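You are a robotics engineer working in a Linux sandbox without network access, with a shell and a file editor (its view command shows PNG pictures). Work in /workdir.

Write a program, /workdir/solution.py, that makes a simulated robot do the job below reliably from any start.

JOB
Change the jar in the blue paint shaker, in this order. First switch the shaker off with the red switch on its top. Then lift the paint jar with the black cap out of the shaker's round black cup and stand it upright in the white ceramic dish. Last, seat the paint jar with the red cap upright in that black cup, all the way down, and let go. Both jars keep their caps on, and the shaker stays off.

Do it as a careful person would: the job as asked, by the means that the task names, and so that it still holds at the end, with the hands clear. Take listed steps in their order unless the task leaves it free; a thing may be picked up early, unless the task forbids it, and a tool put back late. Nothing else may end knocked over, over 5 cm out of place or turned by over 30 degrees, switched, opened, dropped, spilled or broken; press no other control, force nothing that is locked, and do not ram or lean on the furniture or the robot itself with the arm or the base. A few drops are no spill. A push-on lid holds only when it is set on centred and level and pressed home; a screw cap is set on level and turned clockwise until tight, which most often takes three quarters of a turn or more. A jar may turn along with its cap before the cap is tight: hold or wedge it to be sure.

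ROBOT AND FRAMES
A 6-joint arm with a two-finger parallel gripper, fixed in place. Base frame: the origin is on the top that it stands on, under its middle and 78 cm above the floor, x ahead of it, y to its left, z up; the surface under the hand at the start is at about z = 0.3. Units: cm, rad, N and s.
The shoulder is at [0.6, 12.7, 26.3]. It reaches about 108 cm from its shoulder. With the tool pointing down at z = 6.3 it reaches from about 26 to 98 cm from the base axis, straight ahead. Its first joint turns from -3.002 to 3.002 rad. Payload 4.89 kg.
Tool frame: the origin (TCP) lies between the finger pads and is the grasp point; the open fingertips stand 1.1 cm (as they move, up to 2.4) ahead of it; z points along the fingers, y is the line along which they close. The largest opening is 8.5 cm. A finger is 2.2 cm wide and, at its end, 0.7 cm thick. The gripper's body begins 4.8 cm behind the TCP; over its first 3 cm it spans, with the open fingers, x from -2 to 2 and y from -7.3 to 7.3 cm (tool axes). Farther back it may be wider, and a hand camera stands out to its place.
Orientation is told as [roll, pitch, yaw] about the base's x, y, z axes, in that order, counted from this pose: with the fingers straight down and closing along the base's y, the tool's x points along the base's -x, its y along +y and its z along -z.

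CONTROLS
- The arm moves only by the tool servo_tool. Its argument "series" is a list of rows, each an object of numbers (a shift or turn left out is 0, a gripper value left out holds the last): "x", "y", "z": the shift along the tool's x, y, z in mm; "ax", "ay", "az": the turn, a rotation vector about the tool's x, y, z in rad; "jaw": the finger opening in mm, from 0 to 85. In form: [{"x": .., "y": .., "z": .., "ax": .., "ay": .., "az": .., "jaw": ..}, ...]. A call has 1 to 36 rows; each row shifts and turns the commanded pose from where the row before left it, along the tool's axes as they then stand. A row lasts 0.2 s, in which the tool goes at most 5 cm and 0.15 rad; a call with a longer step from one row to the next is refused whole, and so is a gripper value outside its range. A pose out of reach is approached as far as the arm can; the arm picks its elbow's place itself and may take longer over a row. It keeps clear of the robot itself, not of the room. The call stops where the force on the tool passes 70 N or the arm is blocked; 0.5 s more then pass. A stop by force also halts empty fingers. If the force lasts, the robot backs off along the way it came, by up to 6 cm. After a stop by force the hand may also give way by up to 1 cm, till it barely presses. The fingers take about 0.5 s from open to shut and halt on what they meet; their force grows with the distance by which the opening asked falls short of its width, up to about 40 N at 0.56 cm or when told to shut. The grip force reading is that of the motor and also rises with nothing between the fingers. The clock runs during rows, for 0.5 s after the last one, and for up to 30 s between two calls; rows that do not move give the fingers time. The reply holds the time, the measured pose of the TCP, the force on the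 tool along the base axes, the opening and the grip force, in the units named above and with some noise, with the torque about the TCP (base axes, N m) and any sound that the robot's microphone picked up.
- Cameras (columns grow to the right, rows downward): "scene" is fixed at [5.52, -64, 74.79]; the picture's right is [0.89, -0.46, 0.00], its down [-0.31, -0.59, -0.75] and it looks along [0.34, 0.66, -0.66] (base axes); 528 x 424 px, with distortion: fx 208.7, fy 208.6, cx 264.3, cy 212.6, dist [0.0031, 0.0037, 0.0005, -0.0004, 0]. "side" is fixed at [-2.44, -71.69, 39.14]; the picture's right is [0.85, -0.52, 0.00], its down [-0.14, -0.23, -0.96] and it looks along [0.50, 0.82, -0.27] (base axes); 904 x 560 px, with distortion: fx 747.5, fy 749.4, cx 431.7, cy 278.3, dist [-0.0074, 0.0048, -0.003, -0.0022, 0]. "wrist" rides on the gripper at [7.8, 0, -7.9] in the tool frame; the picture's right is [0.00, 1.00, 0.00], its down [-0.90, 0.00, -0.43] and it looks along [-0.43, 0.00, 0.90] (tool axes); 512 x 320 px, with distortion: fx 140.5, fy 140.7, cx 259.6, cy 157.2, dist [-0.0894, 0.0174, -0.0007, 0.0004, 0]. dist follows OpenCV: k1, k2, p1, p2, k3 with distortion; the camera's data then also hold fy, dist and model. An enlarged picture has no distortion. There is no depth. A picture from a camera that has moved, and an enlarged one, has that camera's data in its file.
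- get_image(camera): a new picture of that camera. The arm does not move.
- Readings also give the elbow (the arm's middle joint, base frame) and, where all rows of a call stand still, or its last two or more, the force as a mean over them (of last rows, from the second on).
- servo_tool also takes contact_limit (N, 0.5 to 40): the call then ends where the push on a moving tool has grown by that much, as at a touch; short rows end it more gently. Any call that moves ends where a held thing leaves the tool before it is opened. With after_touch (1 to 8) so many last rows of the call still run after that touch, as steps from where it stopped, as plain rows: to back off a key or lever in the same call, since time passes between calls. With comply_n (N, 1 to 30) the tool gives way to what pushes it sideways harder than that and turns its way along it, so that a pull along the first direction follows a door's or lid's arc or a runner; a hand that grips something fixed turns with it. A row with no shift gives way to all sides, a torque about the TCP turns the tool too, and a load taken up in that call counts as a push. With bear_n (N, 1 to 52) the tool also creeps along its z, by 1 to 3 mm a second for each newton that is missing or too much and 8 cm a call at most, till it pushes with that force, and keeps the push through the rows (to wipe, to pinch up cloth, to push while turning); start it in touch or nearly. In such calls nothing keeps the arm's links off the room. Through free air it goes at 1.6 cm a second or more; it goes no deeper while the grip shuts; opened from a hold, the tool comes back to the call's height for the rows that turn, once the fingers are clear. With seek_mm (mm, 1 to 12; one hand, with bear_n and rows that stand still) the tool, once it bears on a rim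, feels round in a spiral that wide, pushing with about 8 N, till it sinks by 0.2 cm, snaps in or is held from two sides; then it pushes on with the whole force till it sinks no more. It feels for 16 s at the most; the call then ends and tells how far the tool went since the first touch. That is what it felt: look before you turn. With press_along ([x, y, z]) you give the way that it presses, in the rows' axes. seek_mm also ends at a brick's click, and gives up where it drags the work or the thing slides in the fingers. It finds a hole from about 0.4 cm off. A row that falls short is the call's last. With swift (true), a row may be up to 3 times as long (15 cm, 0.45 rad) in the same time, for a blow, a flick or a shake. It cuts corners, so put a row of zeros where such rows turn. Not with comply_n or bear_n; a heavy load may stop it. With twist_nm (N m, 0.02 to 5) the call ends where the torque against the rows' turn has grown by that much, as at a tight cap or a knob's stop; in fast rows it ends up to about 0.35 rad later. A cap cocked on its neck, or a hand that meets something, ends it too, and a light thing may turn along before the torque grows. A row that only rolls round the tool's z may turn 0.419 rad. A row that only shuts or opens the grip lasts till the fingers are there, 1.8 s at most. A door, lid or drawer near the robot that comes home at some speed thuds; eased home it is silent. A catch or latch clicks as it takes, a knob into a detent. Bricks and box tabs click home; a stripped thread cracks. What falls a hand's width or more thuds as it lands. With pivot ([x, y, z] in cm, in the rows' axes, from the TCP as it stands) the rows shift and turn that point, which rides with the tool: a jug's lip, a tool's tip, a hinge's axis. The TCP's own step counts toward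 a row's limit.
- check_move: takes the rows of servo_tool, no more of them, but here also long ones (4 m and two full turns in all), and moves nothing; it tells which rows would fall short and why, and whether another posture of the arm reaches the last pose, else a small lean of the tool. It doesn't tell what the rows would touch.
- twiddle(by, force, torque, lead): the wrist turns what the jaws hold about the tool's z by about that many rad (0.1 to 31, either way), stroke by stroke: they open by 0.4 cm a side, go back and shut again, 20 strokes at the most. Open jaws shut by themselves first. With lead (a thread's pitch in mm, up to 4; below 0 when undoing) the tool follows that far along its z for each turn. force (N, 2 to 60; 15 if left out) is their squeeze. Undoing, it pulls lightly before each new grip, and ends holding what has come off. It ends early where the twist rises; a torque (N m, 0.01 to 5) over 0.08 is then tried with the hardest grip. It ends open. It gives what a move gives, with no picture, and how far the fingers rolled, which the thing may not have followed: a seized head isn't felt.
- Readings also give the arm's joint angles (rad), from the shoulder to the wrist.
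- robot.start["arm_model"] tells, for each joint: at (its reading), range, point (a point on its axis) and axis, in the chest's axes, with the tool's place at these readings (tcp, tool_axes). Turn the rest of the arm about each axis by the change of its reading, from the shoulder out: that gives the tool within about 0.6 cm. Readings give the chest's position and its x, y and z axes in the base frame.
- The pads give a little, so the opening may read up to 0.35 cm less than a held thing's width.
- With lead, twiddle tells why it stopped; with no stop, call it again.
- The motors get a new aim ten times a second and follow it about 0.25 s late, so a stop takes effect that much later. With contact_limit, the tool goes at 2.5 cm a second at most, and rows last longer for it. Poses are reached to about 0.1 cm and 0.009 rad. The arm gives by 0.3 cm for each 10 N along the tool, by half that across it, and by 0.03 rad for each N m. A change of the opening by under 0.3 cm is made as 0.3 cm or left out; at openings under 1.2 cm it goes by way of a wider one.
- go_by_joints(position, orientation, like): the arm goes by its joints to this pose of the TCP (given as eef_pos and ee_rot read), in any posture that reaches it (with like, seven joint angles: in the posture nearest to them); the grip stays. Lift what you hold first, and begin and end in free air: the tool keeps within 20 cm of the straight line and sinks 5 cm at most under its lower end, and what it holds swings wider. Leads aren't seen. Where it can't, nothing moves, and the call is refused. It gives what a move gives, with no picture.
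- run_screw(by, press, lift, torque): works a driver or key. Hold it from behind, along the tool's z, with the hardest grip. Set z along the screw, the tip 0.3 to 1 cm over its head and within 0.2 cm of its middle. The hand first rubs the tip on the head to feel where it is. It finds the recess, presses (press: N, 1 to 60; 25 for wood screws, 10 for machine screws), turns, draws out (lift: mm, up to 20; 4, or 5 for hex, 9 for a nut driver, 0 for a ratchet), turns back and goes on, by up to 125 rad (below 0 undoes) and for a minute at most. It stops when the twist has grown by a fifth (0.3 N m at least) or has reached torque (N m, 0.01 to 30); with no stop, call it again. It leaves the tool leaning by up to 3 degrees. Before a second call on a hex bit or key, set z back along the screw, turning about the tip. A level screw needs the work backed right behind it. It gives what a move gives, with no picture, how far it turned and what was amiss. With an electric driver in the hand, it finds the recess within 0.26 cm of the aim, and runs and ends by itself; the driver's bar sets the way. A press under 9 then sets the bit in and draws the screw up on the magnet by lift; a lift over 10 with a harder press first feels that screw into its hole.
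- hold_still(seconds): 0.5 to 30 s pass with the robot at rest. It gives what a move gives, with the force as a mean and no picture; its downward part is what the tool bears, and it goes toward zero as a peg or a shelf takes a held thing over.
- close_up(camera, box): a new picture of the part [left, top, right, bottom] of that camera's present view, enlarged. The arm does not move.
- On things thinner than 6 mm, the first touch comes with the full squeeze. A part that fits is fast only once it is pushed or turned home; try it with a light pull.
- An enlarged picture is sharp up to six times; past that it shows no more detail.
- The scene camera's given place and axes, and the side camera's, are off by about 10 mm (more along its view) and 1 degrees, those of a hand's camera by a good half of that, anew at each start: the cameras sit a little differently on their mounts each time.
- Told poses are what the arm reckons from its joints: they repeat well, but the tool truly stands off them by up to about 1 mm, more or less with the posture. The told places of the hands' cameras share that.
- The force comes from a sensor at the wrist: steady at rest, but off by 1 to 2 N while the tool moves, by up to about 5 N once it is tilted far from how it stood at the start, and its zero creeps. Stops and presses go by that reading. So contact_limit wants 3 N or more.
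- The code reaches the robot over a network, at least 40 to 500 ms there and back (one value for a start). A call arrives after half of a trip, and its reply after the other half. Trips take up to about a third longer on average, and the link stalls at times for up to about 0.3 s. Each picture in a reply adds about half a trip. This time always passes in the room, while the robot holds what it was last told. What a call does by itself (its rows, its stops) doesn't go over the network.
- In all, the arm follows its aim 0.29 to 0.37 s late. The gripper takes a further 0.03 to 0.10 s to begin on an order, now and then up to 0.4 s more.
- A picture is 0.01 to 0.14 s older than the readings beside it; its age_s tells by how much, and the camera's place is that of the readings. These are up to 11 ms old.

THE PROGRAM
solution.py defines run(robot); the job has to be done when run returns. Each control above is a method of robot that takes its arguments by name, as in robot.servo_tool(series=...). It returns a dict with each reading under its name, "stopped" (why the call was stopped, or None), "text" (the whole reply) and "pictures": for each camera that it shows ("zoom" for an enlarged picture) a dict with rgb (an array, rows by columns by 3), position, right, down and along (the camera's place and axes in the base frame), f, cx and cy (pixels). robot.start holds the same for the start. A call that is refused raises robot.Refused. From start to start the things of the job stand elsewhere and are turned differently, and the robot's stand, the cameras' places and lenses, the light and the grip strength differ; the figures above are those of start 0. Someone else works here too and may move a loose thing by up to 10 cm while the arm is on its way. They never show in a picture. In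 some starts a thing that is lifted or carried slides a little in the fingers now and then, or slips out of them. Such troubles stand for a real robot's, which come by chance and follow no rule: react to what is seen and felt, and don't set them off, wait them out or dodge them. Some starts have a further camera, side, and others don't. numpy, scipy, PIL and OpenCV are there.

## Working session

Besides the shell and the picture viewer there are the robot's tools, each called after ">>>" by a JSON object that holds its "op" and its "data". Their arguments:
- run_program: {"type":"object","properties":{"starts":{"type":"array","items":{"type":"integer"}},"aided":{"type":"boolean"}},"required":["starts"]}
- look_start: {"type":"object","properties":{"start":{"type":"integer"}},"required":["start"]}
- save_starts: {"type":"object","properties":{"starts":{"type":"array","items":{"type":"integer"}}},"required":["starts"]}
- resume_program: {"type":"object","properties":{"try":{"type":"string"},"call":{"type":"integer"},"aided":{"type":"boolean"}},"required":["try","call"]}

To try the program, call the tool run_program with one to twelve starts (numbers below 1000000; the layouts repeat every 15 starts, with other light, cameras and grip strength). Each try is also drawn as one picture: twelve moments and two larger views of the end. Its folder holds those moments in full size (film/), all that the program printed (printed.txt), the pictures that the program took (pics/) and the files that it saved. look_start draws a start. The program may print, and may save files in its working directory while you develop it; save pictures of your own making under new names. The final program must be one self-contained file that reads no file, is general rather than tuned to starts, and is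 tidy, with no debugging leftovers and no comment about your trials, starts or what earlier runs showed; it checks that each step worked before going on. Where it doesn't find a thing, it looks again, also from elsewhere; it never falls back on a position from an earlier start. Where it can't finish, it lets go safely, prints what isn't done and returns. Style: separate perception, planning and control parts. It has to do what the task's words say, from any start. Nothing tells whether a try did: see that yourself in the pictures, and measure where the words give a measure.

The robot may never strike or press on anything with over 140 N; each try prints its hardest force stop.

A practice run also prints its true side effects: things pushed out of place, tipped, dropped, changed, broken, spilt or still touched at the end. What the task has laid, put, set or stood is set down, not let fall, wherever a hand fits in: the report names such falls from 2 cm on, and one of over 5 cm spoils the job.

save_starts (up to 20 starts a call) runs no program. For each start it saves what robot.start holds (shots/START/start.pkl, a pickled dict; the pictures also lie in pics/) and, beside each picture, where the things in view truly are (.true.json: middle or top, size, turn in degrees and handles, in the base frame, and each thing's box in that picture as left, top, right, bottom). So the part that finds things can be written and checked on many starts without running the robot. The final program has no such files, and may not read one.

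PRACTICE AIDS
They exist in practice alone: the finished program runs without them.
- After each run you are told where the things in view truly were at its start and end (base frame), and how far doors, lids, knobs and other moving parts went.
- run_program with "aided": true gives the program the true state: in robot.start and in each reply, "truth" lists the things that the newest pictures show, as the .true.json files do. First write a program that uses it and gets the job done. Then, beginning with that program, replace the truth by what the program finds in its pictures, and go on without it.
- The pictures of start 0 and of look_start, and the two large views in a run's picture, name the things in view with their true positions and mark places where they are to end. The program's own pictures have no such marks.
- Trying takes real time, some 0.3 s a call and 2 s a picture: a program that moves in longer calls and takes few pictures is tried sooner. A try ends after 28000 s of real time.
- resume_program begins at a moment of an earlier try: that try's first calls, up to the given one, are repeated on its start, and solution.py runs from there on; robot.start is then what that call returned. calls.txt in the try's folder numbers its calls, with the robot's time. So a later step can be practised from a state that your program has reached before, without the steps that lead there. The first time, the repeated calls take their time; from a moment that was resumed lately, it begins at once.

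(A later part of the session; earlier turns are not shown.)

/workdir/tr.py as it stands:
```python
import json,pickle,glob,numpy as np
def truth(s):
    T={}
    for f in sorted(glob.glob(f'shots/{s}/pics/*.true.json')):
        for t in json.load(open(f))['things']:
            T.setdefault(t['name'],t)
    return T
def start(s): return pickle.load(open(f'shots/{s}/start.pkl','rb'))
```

View /workdir/v/side_0.png

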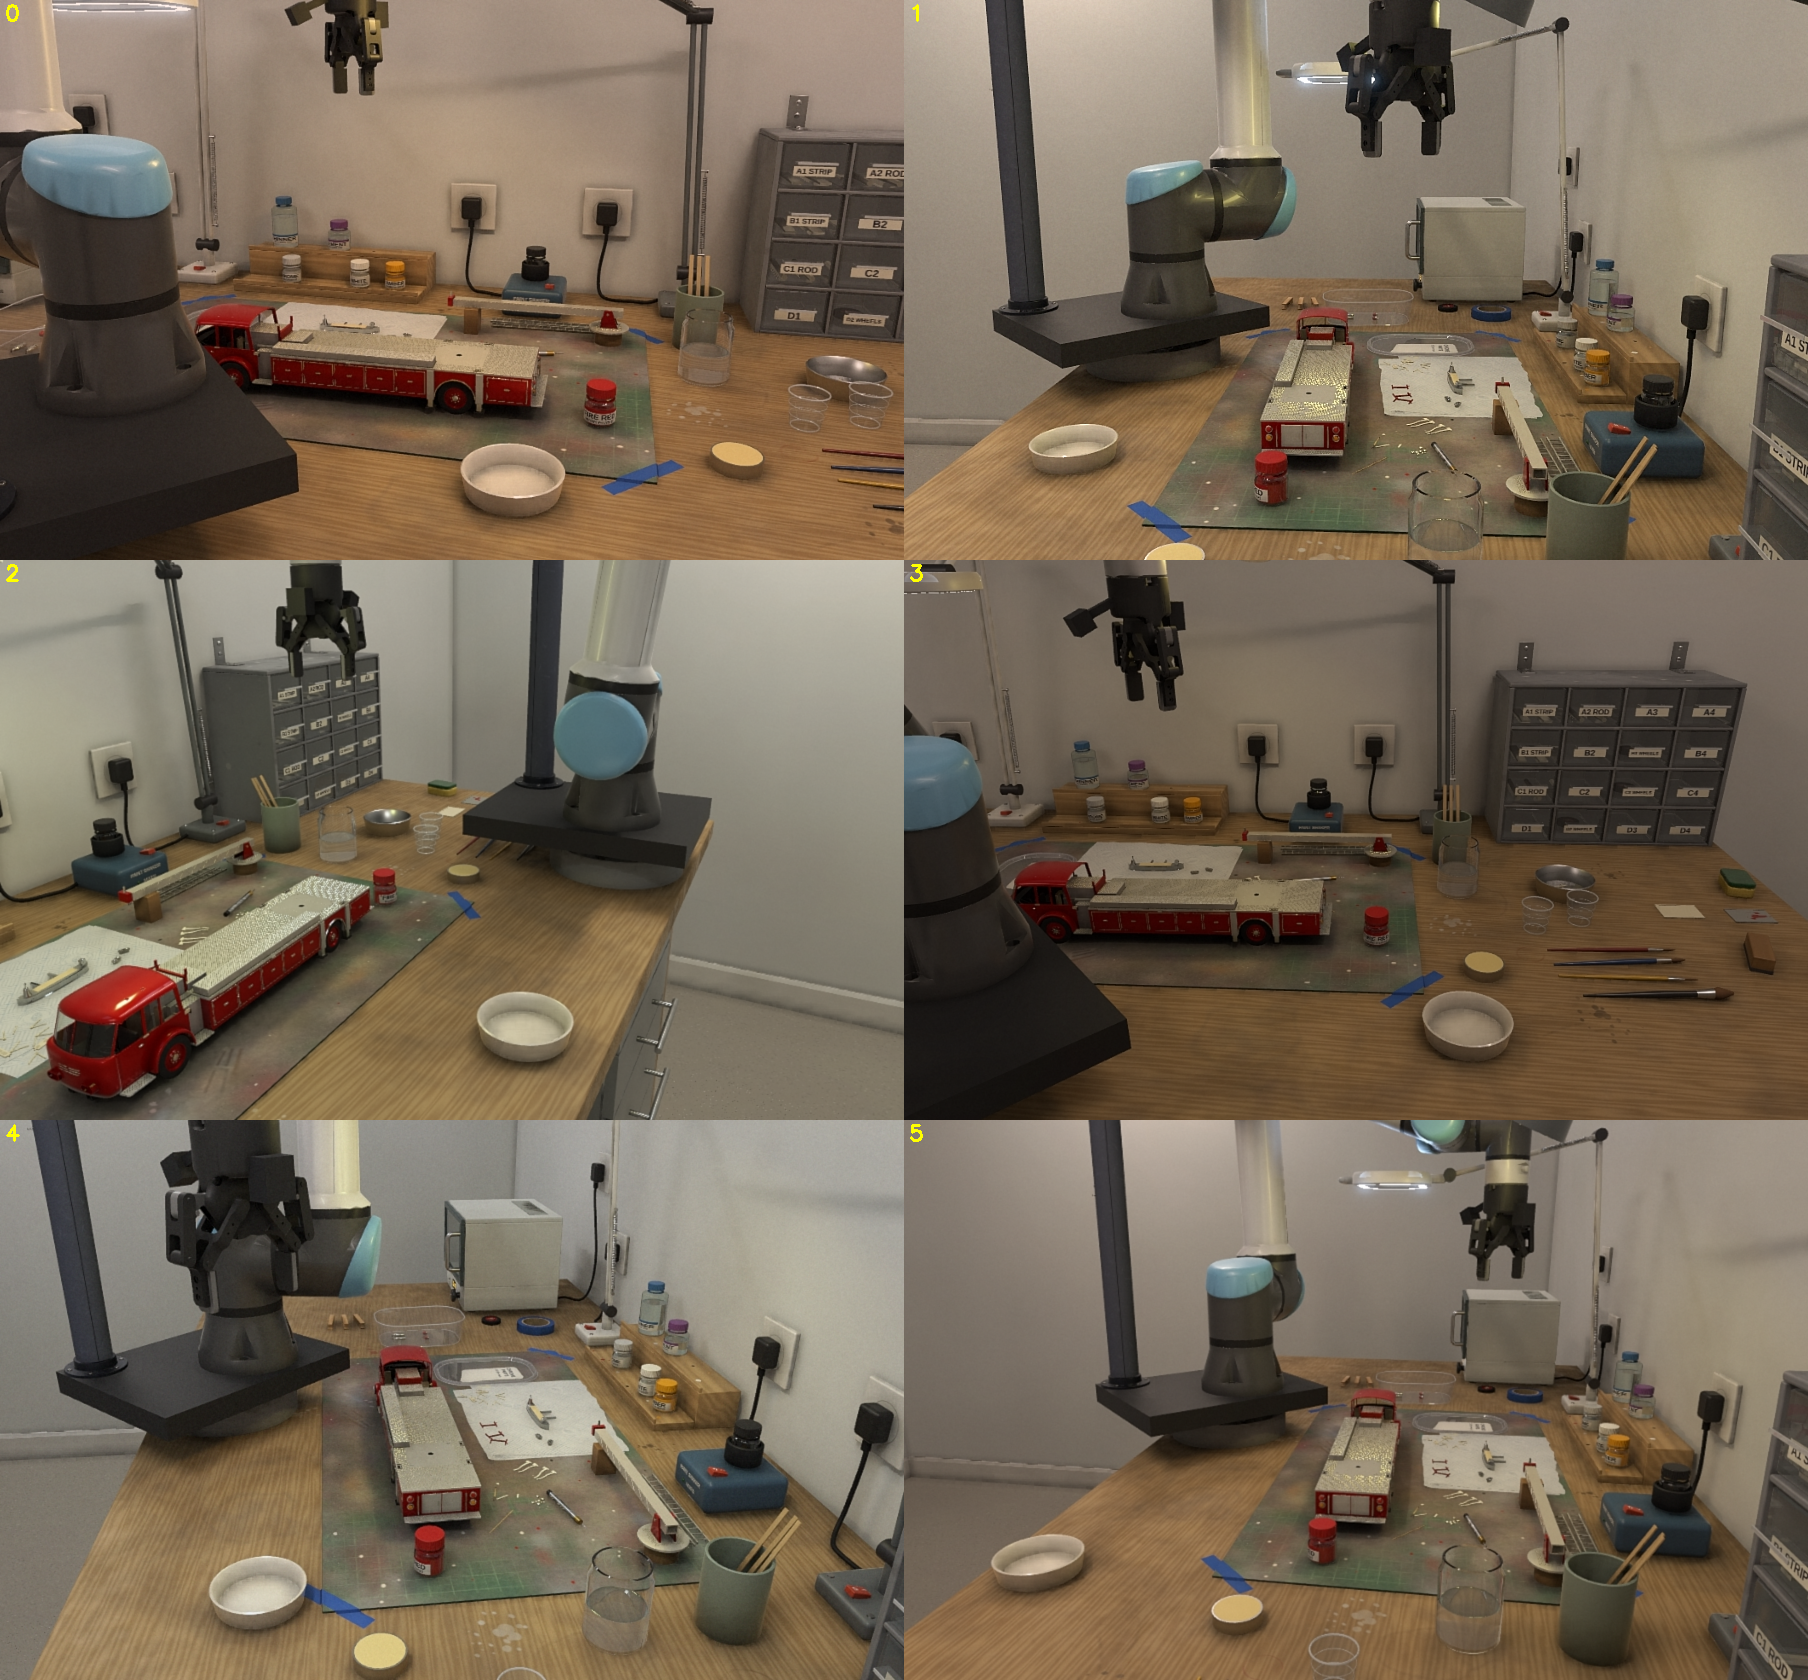

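View /workdir/v/scene_0.png

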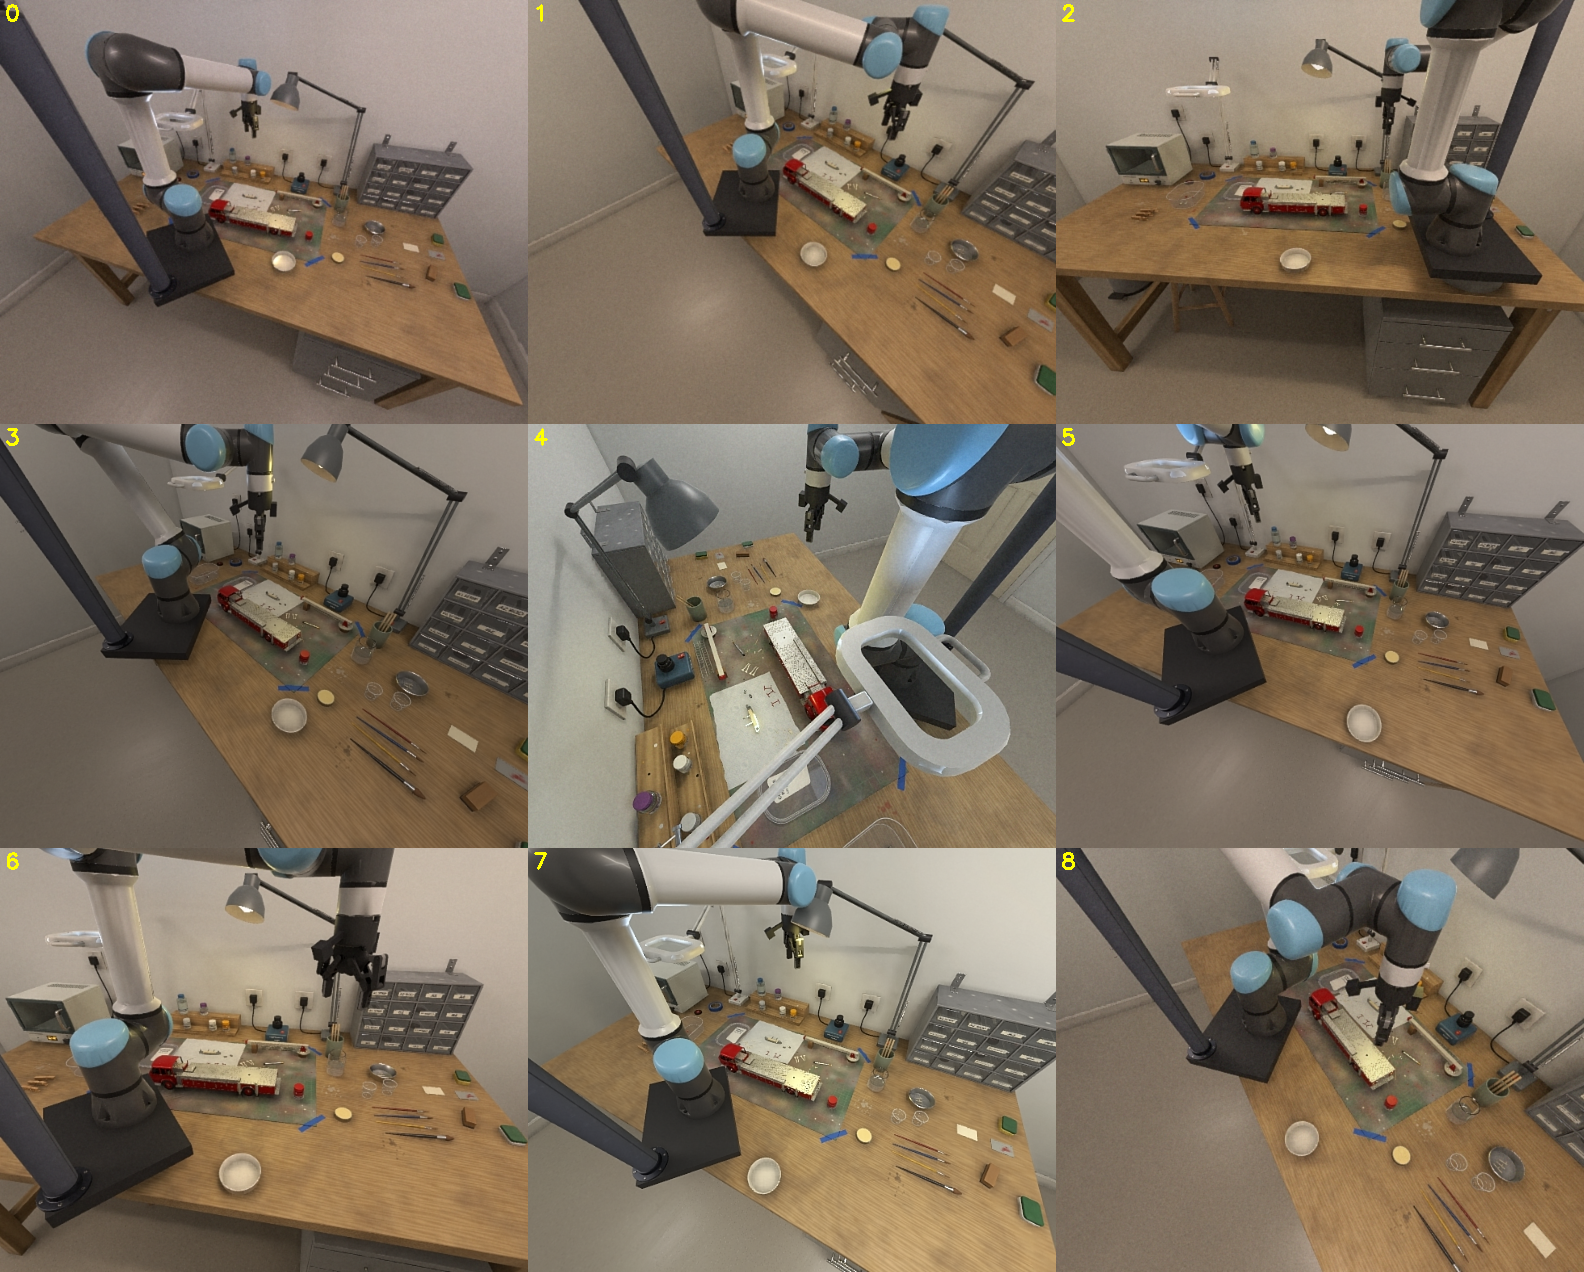

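View /workdir/v/wrist_0.png

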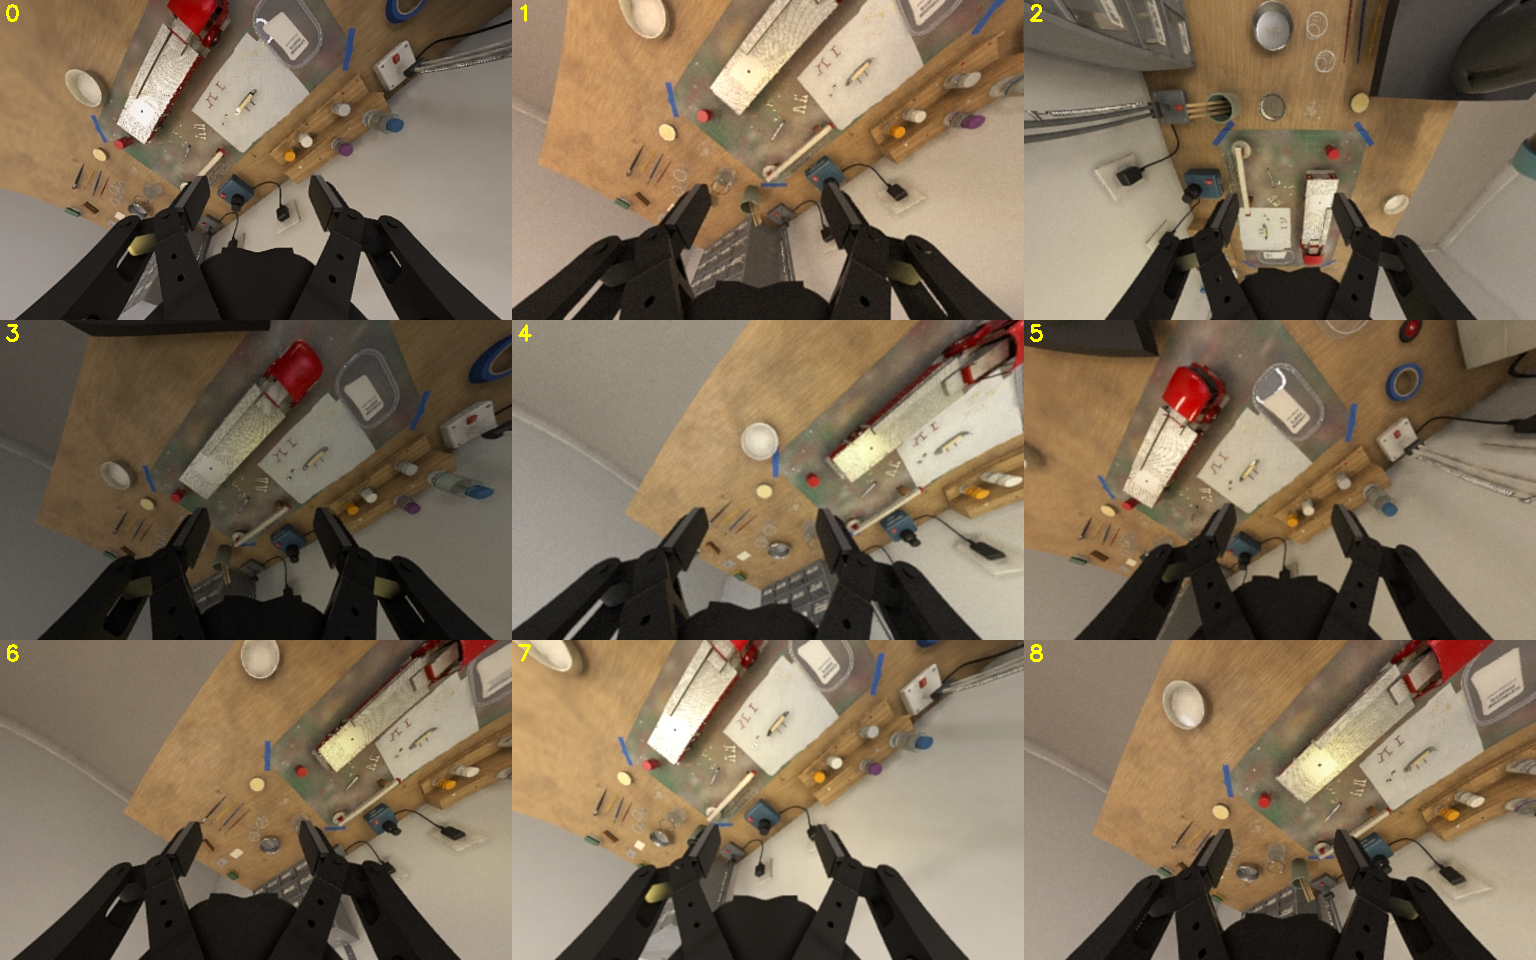

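View /workdir/v/scene_9.png

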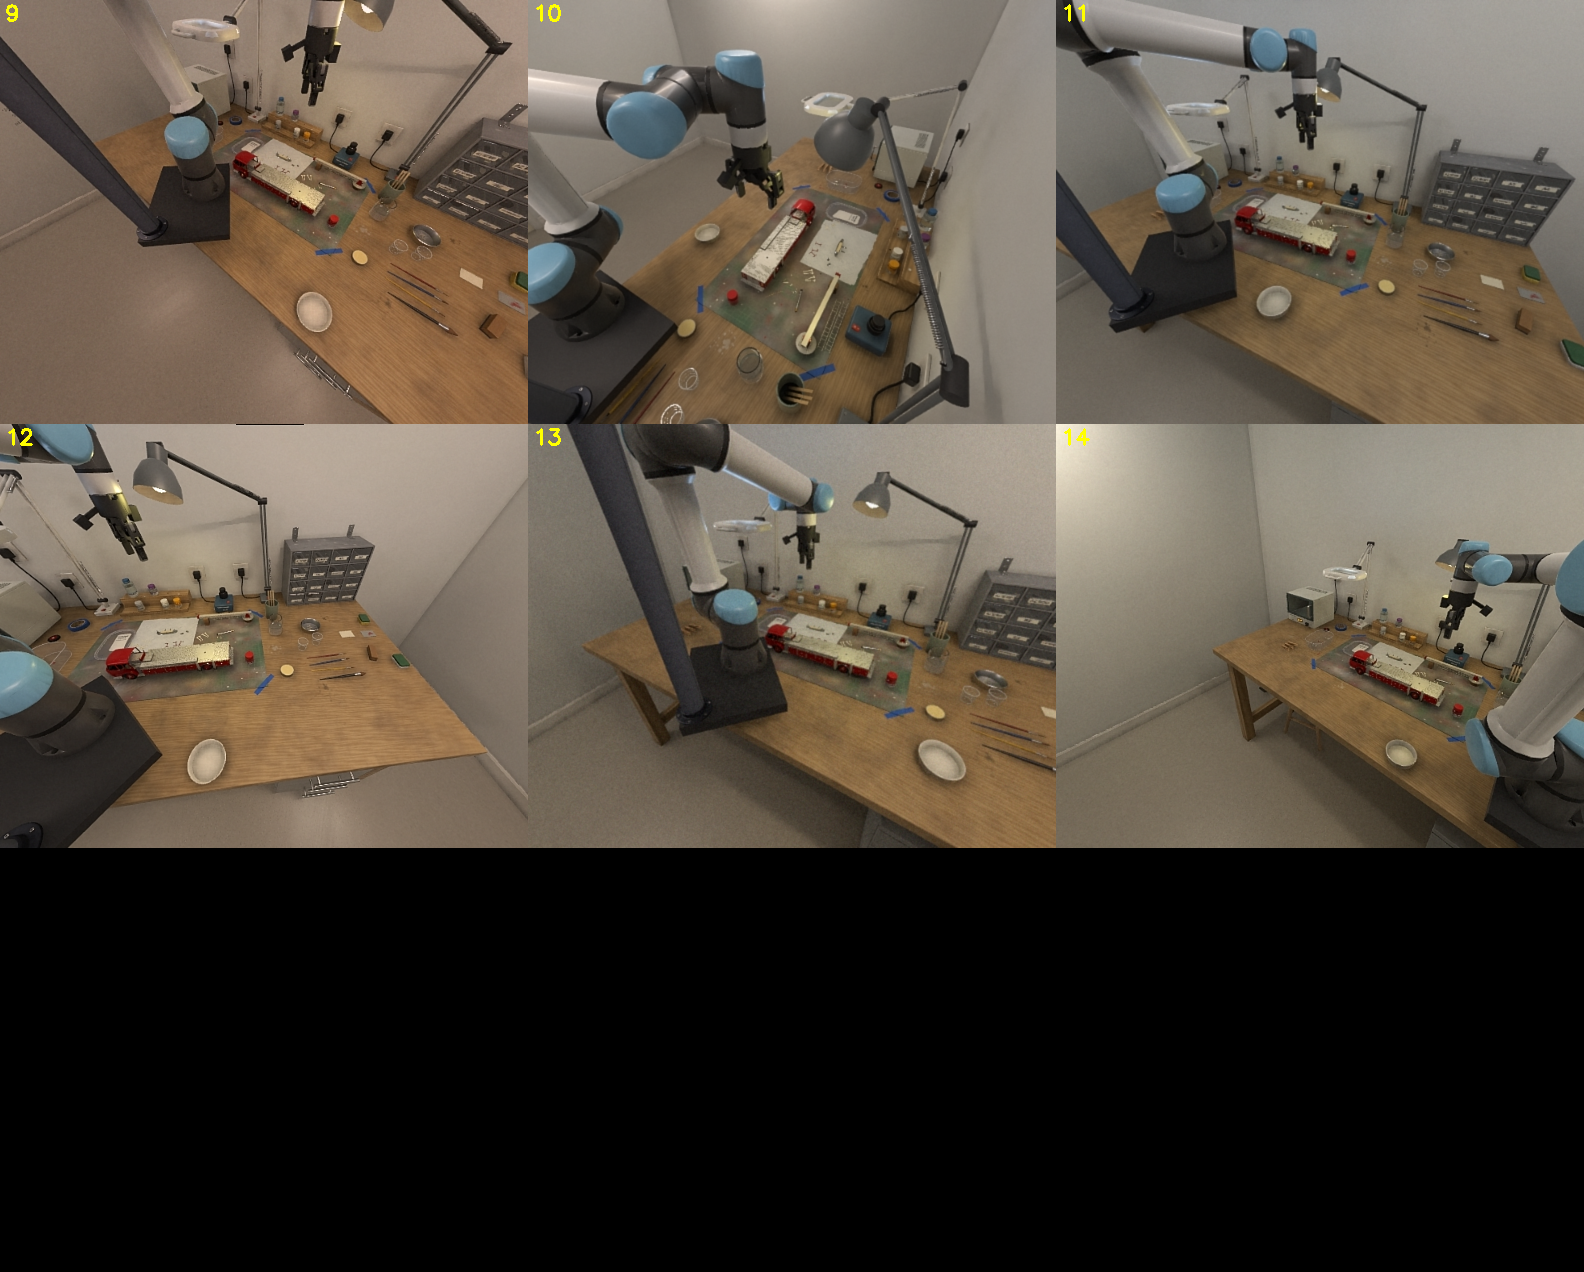

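```bash
cd /workdir; cat > cam.py <<'E'
import numpy as np, cv2
def proj(p,X):
    X=np.atleast_2d(np.asarray(X,float))-p['position']
    x=X@p['right'];y=X@p['down'];z=X@p['along']
    x=x/z;y=y/z
    d=p.get('dist',None)
    if d is not None:
        k1,k2,p1,p2,k3=d;r2=x*x+y*y;f=1+k1*r2+k2*r2*r2+k3*r2**3
        x,y=x*f+2*p1*x*y+p2*(r2+2*x*x),y*f+p1*(r2+2*y*y)+2*p2*x*y
    return np.c_[x*p['f']+p['cx'],y*p.get('fy',p['f'])+p['cy']]
def ray(p,uv):
    uv=np.atleast_2d(np.asarray(uv,float))
    K=np.array([[p['f'],0,p['cx']],[0,p.get('fy',p['f']),p['cy']],[0,0,1]])
    d=np.asarray(p.get('dist',np.zeros(5)),float)
    n=cv2.undistortPointsIter(uv[:,None],K,d,None,None,(3,50,1e-9))[:,0]
    v=n[:,:1]*p['right']+n[:,1:]*p['down']+p['along']
    return v/np.linalg.norm(v,axis=1,keepdims=True)
def tri(obs):
    A=np.zeros((3,3));b=np.zeros(3)
    for o,v in obs:
        M=np.eye(3)-np.outer(v,v);A+=M;b+=M@o
    X=np.linalg.solve(A,b)
    return X,[round(float(np.linalg.norm(np.cross(X-o,v))),1) for o,v in obs]
E
python3 -c "
from tr import *
from cam import *
ims=[]
for s in range(15):
    T=truth(s);p=start(s)['pictures']['side']
    u,v=proj(p,np.array(T['shaker well']['top'])-[0,0,1])[0].astype(int)
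    im=cv2.copyMakeBorder(p['rgb'][:,:,::-1],100,100,100,100,0)
    ims.append(cv2.resize(im[v+100-60:v+100+60,u+100-70:u+100+70],None,fx=2.6,fy=2.6,interpolation=cv2.INTER_CUBIC))
cv2.imwrite('v/a.png',np.vstack([np.hstack(ims[j:j+5]) for j in (0,5,10)]))
"
```

```text
(no output)
```

View /workdir/v/a.png

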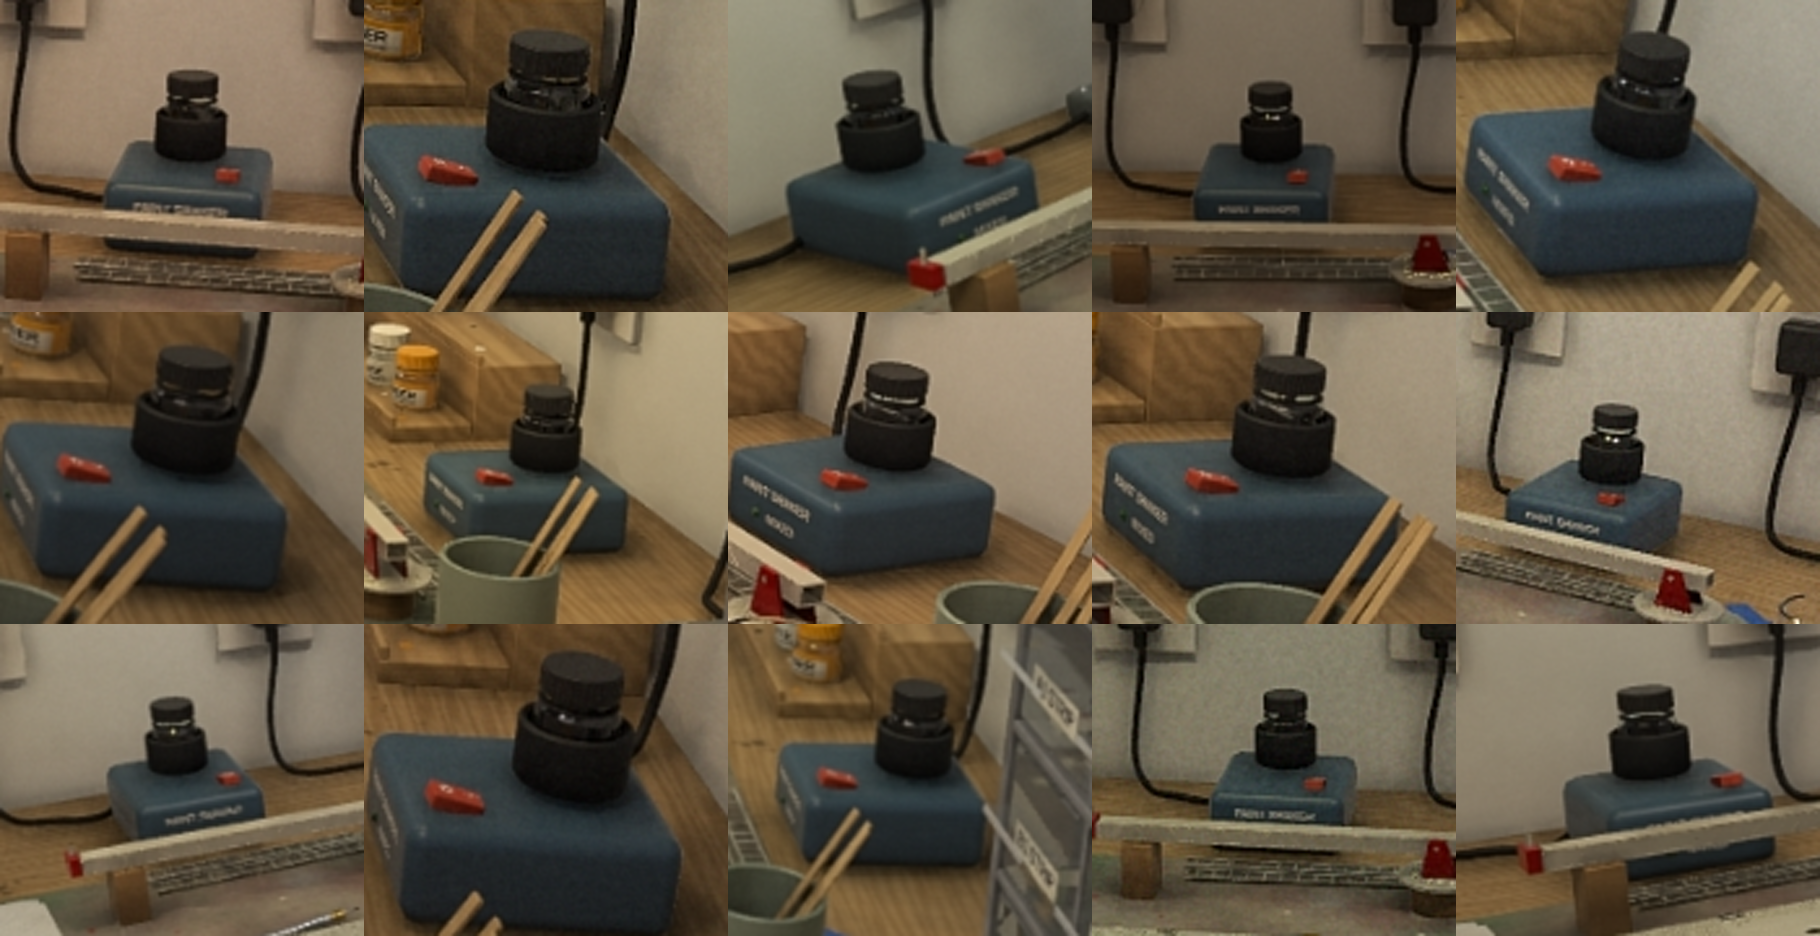

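```bash
cd /workdir; cat > bench.py <<'E'
from tr import *
from cam import *
def frame(s):
    T=truth(s);sw=T['paint shaker switch'];v=np.array(sw['axis']);v/=np.linalg.norm(v);u=np.cross(v,[0,0,1])
    o=np.array(sw['pivot'])+5.05*u+2.7*v;o[2]=0
    return o,np.array([u,v,[0,0,1]])
def tb(obs,cam='scene'):
    L=[]
    for s,uv in obs.items():
        o,R=frame(s);p=start(s)['pictures'][cam]
        L.append((R@(p['position']-o),R@ray(p,uv)[0]))
    X,r=tri(L);return X.round(1),r
if __name__=='__main__':
    print('shade',tb({0:(285,104),2:(260,70),3:(320,46),4:(167,96),6:(245,65),10:(310,152),12:(158,71),13:(342,86)}))
    print('top',tb({0:(293,74),2:(266,42),4:(100,43),6:(252,28),10:(350,103),12:(157,23),13:(356,52)}))
    print('elbow',tb({0:(362,109),3:(458,71),4:(44,87),10:(427,380),12:(263,76),13:(444,99)}))
    for s in range(15):
        o,R=frame(s);T=truth(s)
        print(s,'base',(R@(np.array([6,0,0])-o)).round(1),'tcp',(R@(start(s)['eef_pos']-o)).round(1),'dish',(R@(T['thinner dish']['centre']-o)).round(1),'red',(R@(T['red paint jar']['centre']-o)).round(1),'well',(R@(T['shaker well']['top']-o)).round(2))
    seen={}
    for s in range(15):
        o,R=frame(s)
        for n,t in truth(s).items():
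            if n not in seen and 'centre' in t: seen[n]=1;print(n,(R@(t['centre']-o)).round(1),t.get('size'),t.get('foot_top_z'))
E
python3 bench.py
```

```text
shade (array([-20.9,   7.6,  52.6]), [1.0, 2.6, 1.4, 2.9, 1.8, 2.8, 2.5, 0.7])
top (array([-14. ,   6.3,  61.9]), [1.2, 2.3, 2.2, 1.7, 1.1, 2.5, 1.0])
elbow (array([  4.4, -24.3,  47.4]), [1.7, 1.5, 2.3, 0.8, 2.6, 1.3])
0 base [-65.8  32.7   0. ] tcp [-14.9  26.7  36.7] dish [-59.5  -4.3   1.3] red [-43.1 -12.    2.5] well [-0.24  0.13  5.6 ]
1 base [-65.8  32.7   0. ] tcp [-29.6   0.6  36.4] dish [-67.8  -2.6   1.2] red [-43.  -12.    2.5] well [-0.24 -0.15  5.6 ]
2 base [-70. -37.   0.] tcp [-28.5 -19.6  32.6] dish [-73.6  11.    1.2] red [-43.  -12.    2.5] well [0.15 0.2  5.6 ]
3 base [-65.8  32.7   0. ] tcp [-35.8  18.8  32.8] dish [-62.4 -22.3   1.2] red [-43.  -12.    2.5] well [ 0.04 -0.3   5.6 ]
4 base [-65.8  32.7   0. ] tcp [-59.9 -13.3  33.4] dish [-61.5 -15.4   1.2] red [-43.1 -12.    2.5] well [-0.31 -0.08  5.6 ]
5 base [-65.8  32.7   0. ] tcp [-19.6  39.9  31.1] dish [-75.3 -20.    1.2] red [-43.1 -12.    2.5] well [ 0.25 -0.23  5.6 ]
6 base [-65.8  32.7   0. ] tcp [-56.6 -19.6  39.9] dish [-74.2   0.3   1.2] red [-43.1 -12.    2.5] well [-0.24  0.13  5.6 ]
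7 base [-65.8  27.8   0. ] tcp [-15.2  17.6  39.7] dish [-75.4  -1.9   1.2] red [-43.  -12.    2.5] well [-0.17 -0.23  5.6 ]
8 base [-65.8  32.7   0. ] tcp [-46.   -1.3  30.5] dish [-72.4  -7.9   1.2] red [-43.  -12.    2.5] well [-0.17 -0.23  5.6 ]
9 base [-65.8  32.7   0. ] tcp [-31.8  14.1  36.3] dish [-74.3 -21.4   1.2] red [-43.  -12.    2.5] well [ 0.04 -0.3   5.6 ]
10 base [-70. -37.   0.] tcp [-37.2  -1.4  39.2] dish [-72.    5.9   1.2] red [-43.  -12.    2.5] well [-0.35  0.    5.6 ]
11 base [-65.8  32.7   0. ] tcp [-32.3  10.4  38.3] dish [-68.9   3.5   1.2] red [-43.  -12.    2.5] well [ 0.25 -0.08  5.6 ]
12 base [-65.8  32.7   0. ] tcp [-25.6  20.5  38.6] dish [-76.    1.    1.2] red [-43.1 -12.    2.5] well [ 0.18 -0.15  5.6 ]
13 base [-65.8  32.7   0. ] tcp [-22.   32.1  31.8] dish [-65.7 -27.3   1.2] red [-43.1 -12.    2.5] well [0.18 0.13 5.6 ]
14 base [-70. -37.   0.] tcp [-44.4  -2.6  35.7] dish [-75.1  -3.5   1.2] red [-43.  -12.    2.5] well [0.15 0.3  5.6 ]
paint shaker switch [-5.  -2.7  5.1] None None
black paint jar [-0.3  0.2  7.8] [3.5, 3.5, 4.4] [5.6, 10.0]
thinner dish [-59.5  -4.3   1.3] [10.0, 9.8, 2.5] [0.0, 2.5]
red paint jar [-43.1 -12.    2.5] [3.5, 3.5, 4.4] [0.3, 4.7]
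yellow paint jar cap [-0.2 25.   5.6] [3.3, 3.3, 1.2] [5.0, 6.2]
white paint jar cap [-0.2 31.7  5.6] [3.3, 3.3, 1.2] [5.0, 6.2]
paint shaker plug [ 9.3 12.9 15. ] [3.6, 4.0, 4.3] [13.0, 17.0]
magnifier head [-39.8  48.8  47.4] None None
cement jar cap [ 6.6 38.  11.3] [3.3, 3.3, 1.2] [10.7, 11.9]
chrome bumper [-19.9  26.6   1.7] [3.7, 9.6, 2.5] [0.4, 2.9]
yellow paint jar [-0.2 25.   3.6] [3.5, 3.5, 4.4] [1.4, 5.8]
paper towel [-19.8  27.6   0.4] None None
white paint jar [-0.2 31.7  3.6] [3.5, 3.5, 4.4] [1.4, 5.8]
cement jar [ 6.6 38.   8.9] [4.2, 4.2, 5.3] [6.2, 11.5]
boom extension [-16.    2.5   5. ] None None
boom [-16.   -1.9   4.9] None None
pin drill [-24.4  -1.9   0.7] [9.2, 2.7, 0.7] [0.3, 1.0]
putty stick [-32.4   3.5   0.5] [3.4, 1.0, 0.3] [0.3, 0.6]
cocktail stick [-32.9  -3.3   0.4] [5.0, 4.2, 0.2] [0.3, 0.5]
red paint jar cap [-43.  -12.    4.5] [3.3, 3.3, 1.2] [3.9, 5.1]
rear left wheel [-44.2   4.5   2.5] None None
model fire axe [-24.4   7.7   0.4] [2.3, 3.2, 0.2] [0.3, 0.5]
wooden block [-16.    8.    2.3] [2.2, 3.0, 4.0] [0.3, 4.3]
rinsing jar [-26.  -25.    4.3] [6.4, 6.4, 8.6] [0.0, 8.6]
stirring stick [-12.5 -23.8   6.8] [0.6, 0.2, 13.5] [0.8, 12.7]
boom turntable [-16.  -12.5   3. ] [5.8, 5.8, 5.0] [0.5, 5.5]
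brush pot [-14.  -25.    4.3] [6.6, 6.6, 8.5] [0.0, 8.5]
wooden stand [-16.  -12.5   1.4] [4.0, 4.0, 2.2] [0.3, 2.5]
mixing cup [-38.  -35.    2.1] [4.4, 4.3, 4.2] [0.0, 4.2]
styrene strip [  0.5 -38.1  23.2] [1.6, 11.0, 0.3] [23.1, 23.4]
boom rest [-41.2  27.4   7.5] [0.3, 4.2, 2.7] [6.1, 8.8]
model fire truck [-41.   17.    4.4] [45.2, 10.1, 6.6] [1.1, 7.7]
truck cab [-41.4  34.8   6.1] [11.1, 9.9, 7.6] [2.3, 9.9]
front left wheel [-45.5  32.4   2.5] None None
headlight bezel [-22.4  19.2   0.6] [1.5, 0.8, 0.4] [0.4, 0.8]
wax tin [-49.6 -26.    0.8] [5.2, 5.2, 1.5] [0.0, 1.5]
thinner bottle cap [ 6.5 48.9 15.3] [3.0, 3.0, 1.2] [14.7, 15.9]
tub lid [-25.2  47.4   0.7] [13.2, 18.8, 0.7] [0.3, 1.0]
silver paint jar cap [-0.2 44.8  5.6] [3.3, 3.3, 1.2] [5.0, 6.2]
silver paint jar [-0.2 44.8  3.6] [3.5, 3.5, 4.4] [1.4, 5.8]
black paint jar cap [-0.2 -0.2  9.8] [3.3, 3.3, 1.2] [9.2, 10.4]
rear right wheel [-37.3   4.7   2.5] None None
ladder bracket [-28.6  18.6   0.5] [0.2, 1.8, 2.7] [0.4, 0.6]
front right wheel [-37.1  32.6   2.5] None None
```

>>> {"op": "save_starts", "data": {"starts": [15,16,17,18,19,20,21,22,23,24,25,26,27,28,29]}}

```text
shots/15: start.pkl, pics/000_scene.true.json, pics/000_wrist.true.json, pics/000_side.true.json
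shots/16: start.pkl, pics/000_scene.true.json, pics/000_wrist.true.json, pics/000_side.true.json
shots/17: start.pkl, pics/000_scene.true.json, pics/000_wrist.true.json, pics/000_side.true.json
shots/18: start.pkl, pics/000_scene.true.json, pics/000_wrist.true.json, pics/000_side.true.json
shots/19: start.pkl, pics/000_scene.true.json, pics/000_wrist.true.json, pics/000_side.true.json
shots/20: start.pkl, pics/000_scene.true.json, pics/000_wrist.true.json, pics/000_side.true.json
shots/21: start.pkl, pics/000_scene.true.json, pics/000_wrist.true.json, pics/000_side.true.json
shots/22: start.pkl, pics/000_scene.true.json, pics/000_wrist.true.json, pics/000_side.true.json
shots/23: start.pkl, pics/000_scene.true.json, pics/000_wrist.true.json, pics/000_side.true.json
shots/24: start.pkl, pics/000_scene.true.json, pics/000_wrist.true.json, pics/000_side.true.json
shots/25: start.pkl, pics/000_scene.true.json, pics/000_wrist.true.json, pics/000_side.true.json
shots/26: start.pkl, pics/000_scene.true.json, pics/000_wrist.true.json, pics/000_side.true.json
shots/27: start.pkl, pics/000_scene.true.json, pics/000_wrist.true.json, pics/000_side.true.json
shots/28: start.pkl, pics/000_scene.true.json, pics/000_wrist.true.json, pics/000_side.true.json
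shots/29: start.pkl, pics/000_scene.true.json, pics/000_wrist.true.json, pics/000_side.true.json
```

```bash
cd /workdir; python3 -c "
from bench import *
for s in range(15,30):
    o,R=frame(s);T=truth(s);d=start(s)
    print(s,list(d['pictures']),'base',(R@(np.array([6,0,0])-o)).round(1),'tcp',(R@(d['eef_pos']-o)).round(1),'dish',(R@(T['thinner dish']['centre']-o)).round(1),'red',(R@(T['red paint jar']['centre']-o)).round(1),'well',(R@(T['shaker well']['top']-o)).round(2),d['pictures']['scene']['position'])
ims=[]
for s in range(30):
    o,R=frame(s);p=start(s)['pictures']['scene']
    X=o+np.array([-19,7,56])@R
    u,v=proj(p,X)[0].astype(int)
    if v<10 or s in(8,14,29,23):continue
    im=cv2.copyMakeBorder(p['rgb'][:,:,::-1],100,100,100,100,0)
    c=cv2.resize(im[v+100-60:v+100+60,u+100-60:u+100+60],None,fx=2.6,fy=2.6,interpolation=cv2.INTER_CUBIC)
    cv2.putText(c,str(s),(5,20),0,0.7,(0,255,255),2)
    ims.append(c)
while len(ims)%6: ims.append(ims[0]*0)
cv2.imwrite('v/a.png',np.vstack([np.hstack(ims[j:j+6]) for j in range(0,len(ims),6)]))
"
```

```text
15 ['scene', 'wrist', 'side'] base [-65.8  32.7   0. ] tcp [-54.2 -24.2  31.8] dish [-59.5  -4.3   1.3] red [-43.1 -12.    2.5] well [-0.31  0.06  5.6 ] [40.4  48.99 58.76]
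16 ['scene', 'wrist', 'side'] base [-65.8  32.7   0. ] tcp [-19.8  -1.9  38. ] dish [-67.8  -2.6   1.2] red [-43.  -12.    2.5] well [-0.1 -0.3  5.6] [  6.04 -49.68  74.75]
17 ['scene', 'wrist', 'side'] base [-70. -37.   0.] tcp [-13.3 -20.3  38.5] dish [-73.6  11.    1.2] red [-43.  -12.    2.5] well [ 0.05 -0.3   5.6 ] [40.53 63.71 59.2 ]
18 ['scene', 'wrist', 'side'] base [-65.8  32.7   0. ] tcp [-46.7  -5.5  36.2] dish [-62.4 -22.3   1.2] red [-43.  -12.    2.5] well [ 0.18 -0.15  5.6 ] [  6.26 -64.51  59.14]
19 ['scene', 'wrist', 'side'] base [-65.8  32.7   0. ] tcp [-59.5 -18.5  30.8] dish [-61.5 -15.4   1.2] red [-43.1 -12.    2.5] well [-0.31 -0.08  5.6 ] [  5.99 -64.82  58.67]
20 ['scene', 'wrist', 'side'] base [-65.8  32.7   0. ] tcp [-57.2  -9.4  40. ] dish [-75.3 -20.    1.2] red [-43.1 -12.    2.5] well [-0.31  0.06  5.6 ] [40.06 48.8  58.89]
21 ['scene', 'wrist', 'side'] base [-65.8  32.7   0. ] tcp [-42.1   2.4  38.3] dish [-74.2   0.3   1.2] red [-43.  -12.    2.5] well [-0.17  0.2   5.6 ] [  6.08 -49.55  58.84]
22 ['scene', 'wrist', 'side'] base [-65.8  27.8   0. ] tcp [-15.5  30.   31.5] dish [-75.4  -1.9   1.2] red [-43.  -12.    2.5] well [-0.31  0.2   5.6 ] [ 22.57 -64.06  74.77]
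23 ['scene', 'wrist', 'side'] base [-65.8  32.7   0. ] tcp [-19.   32.8  32.4] dish [-72.4  -7.9   1.2] red [-43.1 -12.    2.5] well [-0.24  0.13  5.6 ] [  5.23 -48.96  58.73]
24 ['scene', 'wrist', 'side'] base [-65.8  32.7   0. ] tcp [-43.   -6.   36.4] dish [-74.3 -21.4   1.2] red [-43.  -12.    2.5] well [-0.17 -0.23  5.6 ] [40.68 48.83 59.12]
25 ['scene', 'wrist', 'side'] base [-70. -37.   0.] tcp [-29.7  -5.6  38. ] dish [-72.    5.9   1.2] red [-43.  -12.    2.5] well [ 0.25 -0.2   5.6 ] [40.34 48.81 58.93]
26 ['scene', 'wrist', 'side'] base [-65.8  32.7   0. ] tcp [-24.1  25.3  31.9] dish [-68.9   3.5   1.2] red [-43.1 -12.    2.5] well [0.25 0.06 5.6 ] [ 22.64 -49.1   58.77]
27 ['scene', 'wrist', 'side'] base [-65.8  32.7   0. ] tcp [-29.4   2.1  40.7] dish [-75.9   1.1   1.2] red [-43.  -12.    2.5] well [-0.31 -0.08  5.6 ] [ 22.66 -49.48  74.55]
28 ['scene', 'wrist', 'side'] base [-65.8  32.7   0. ] tcp [-43.6  -1.7  31.2] dish [-65.7 -27.3   1.2] red [-43.  -12.    2.5] well [-0.24 -0.15  5.6 ] [ 22.63 -63.9   58.99]
29 ['scene', 'wrist', 'side'] base [-70. -37.   0.] tcp [-22.5 -15.6  40. ] dish [-75.1  -3.5   1.2] red [-43.  -12.    2.5] well [-0.15  0.3   5.6 ] [  5.69 -64.72  74.48]
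```

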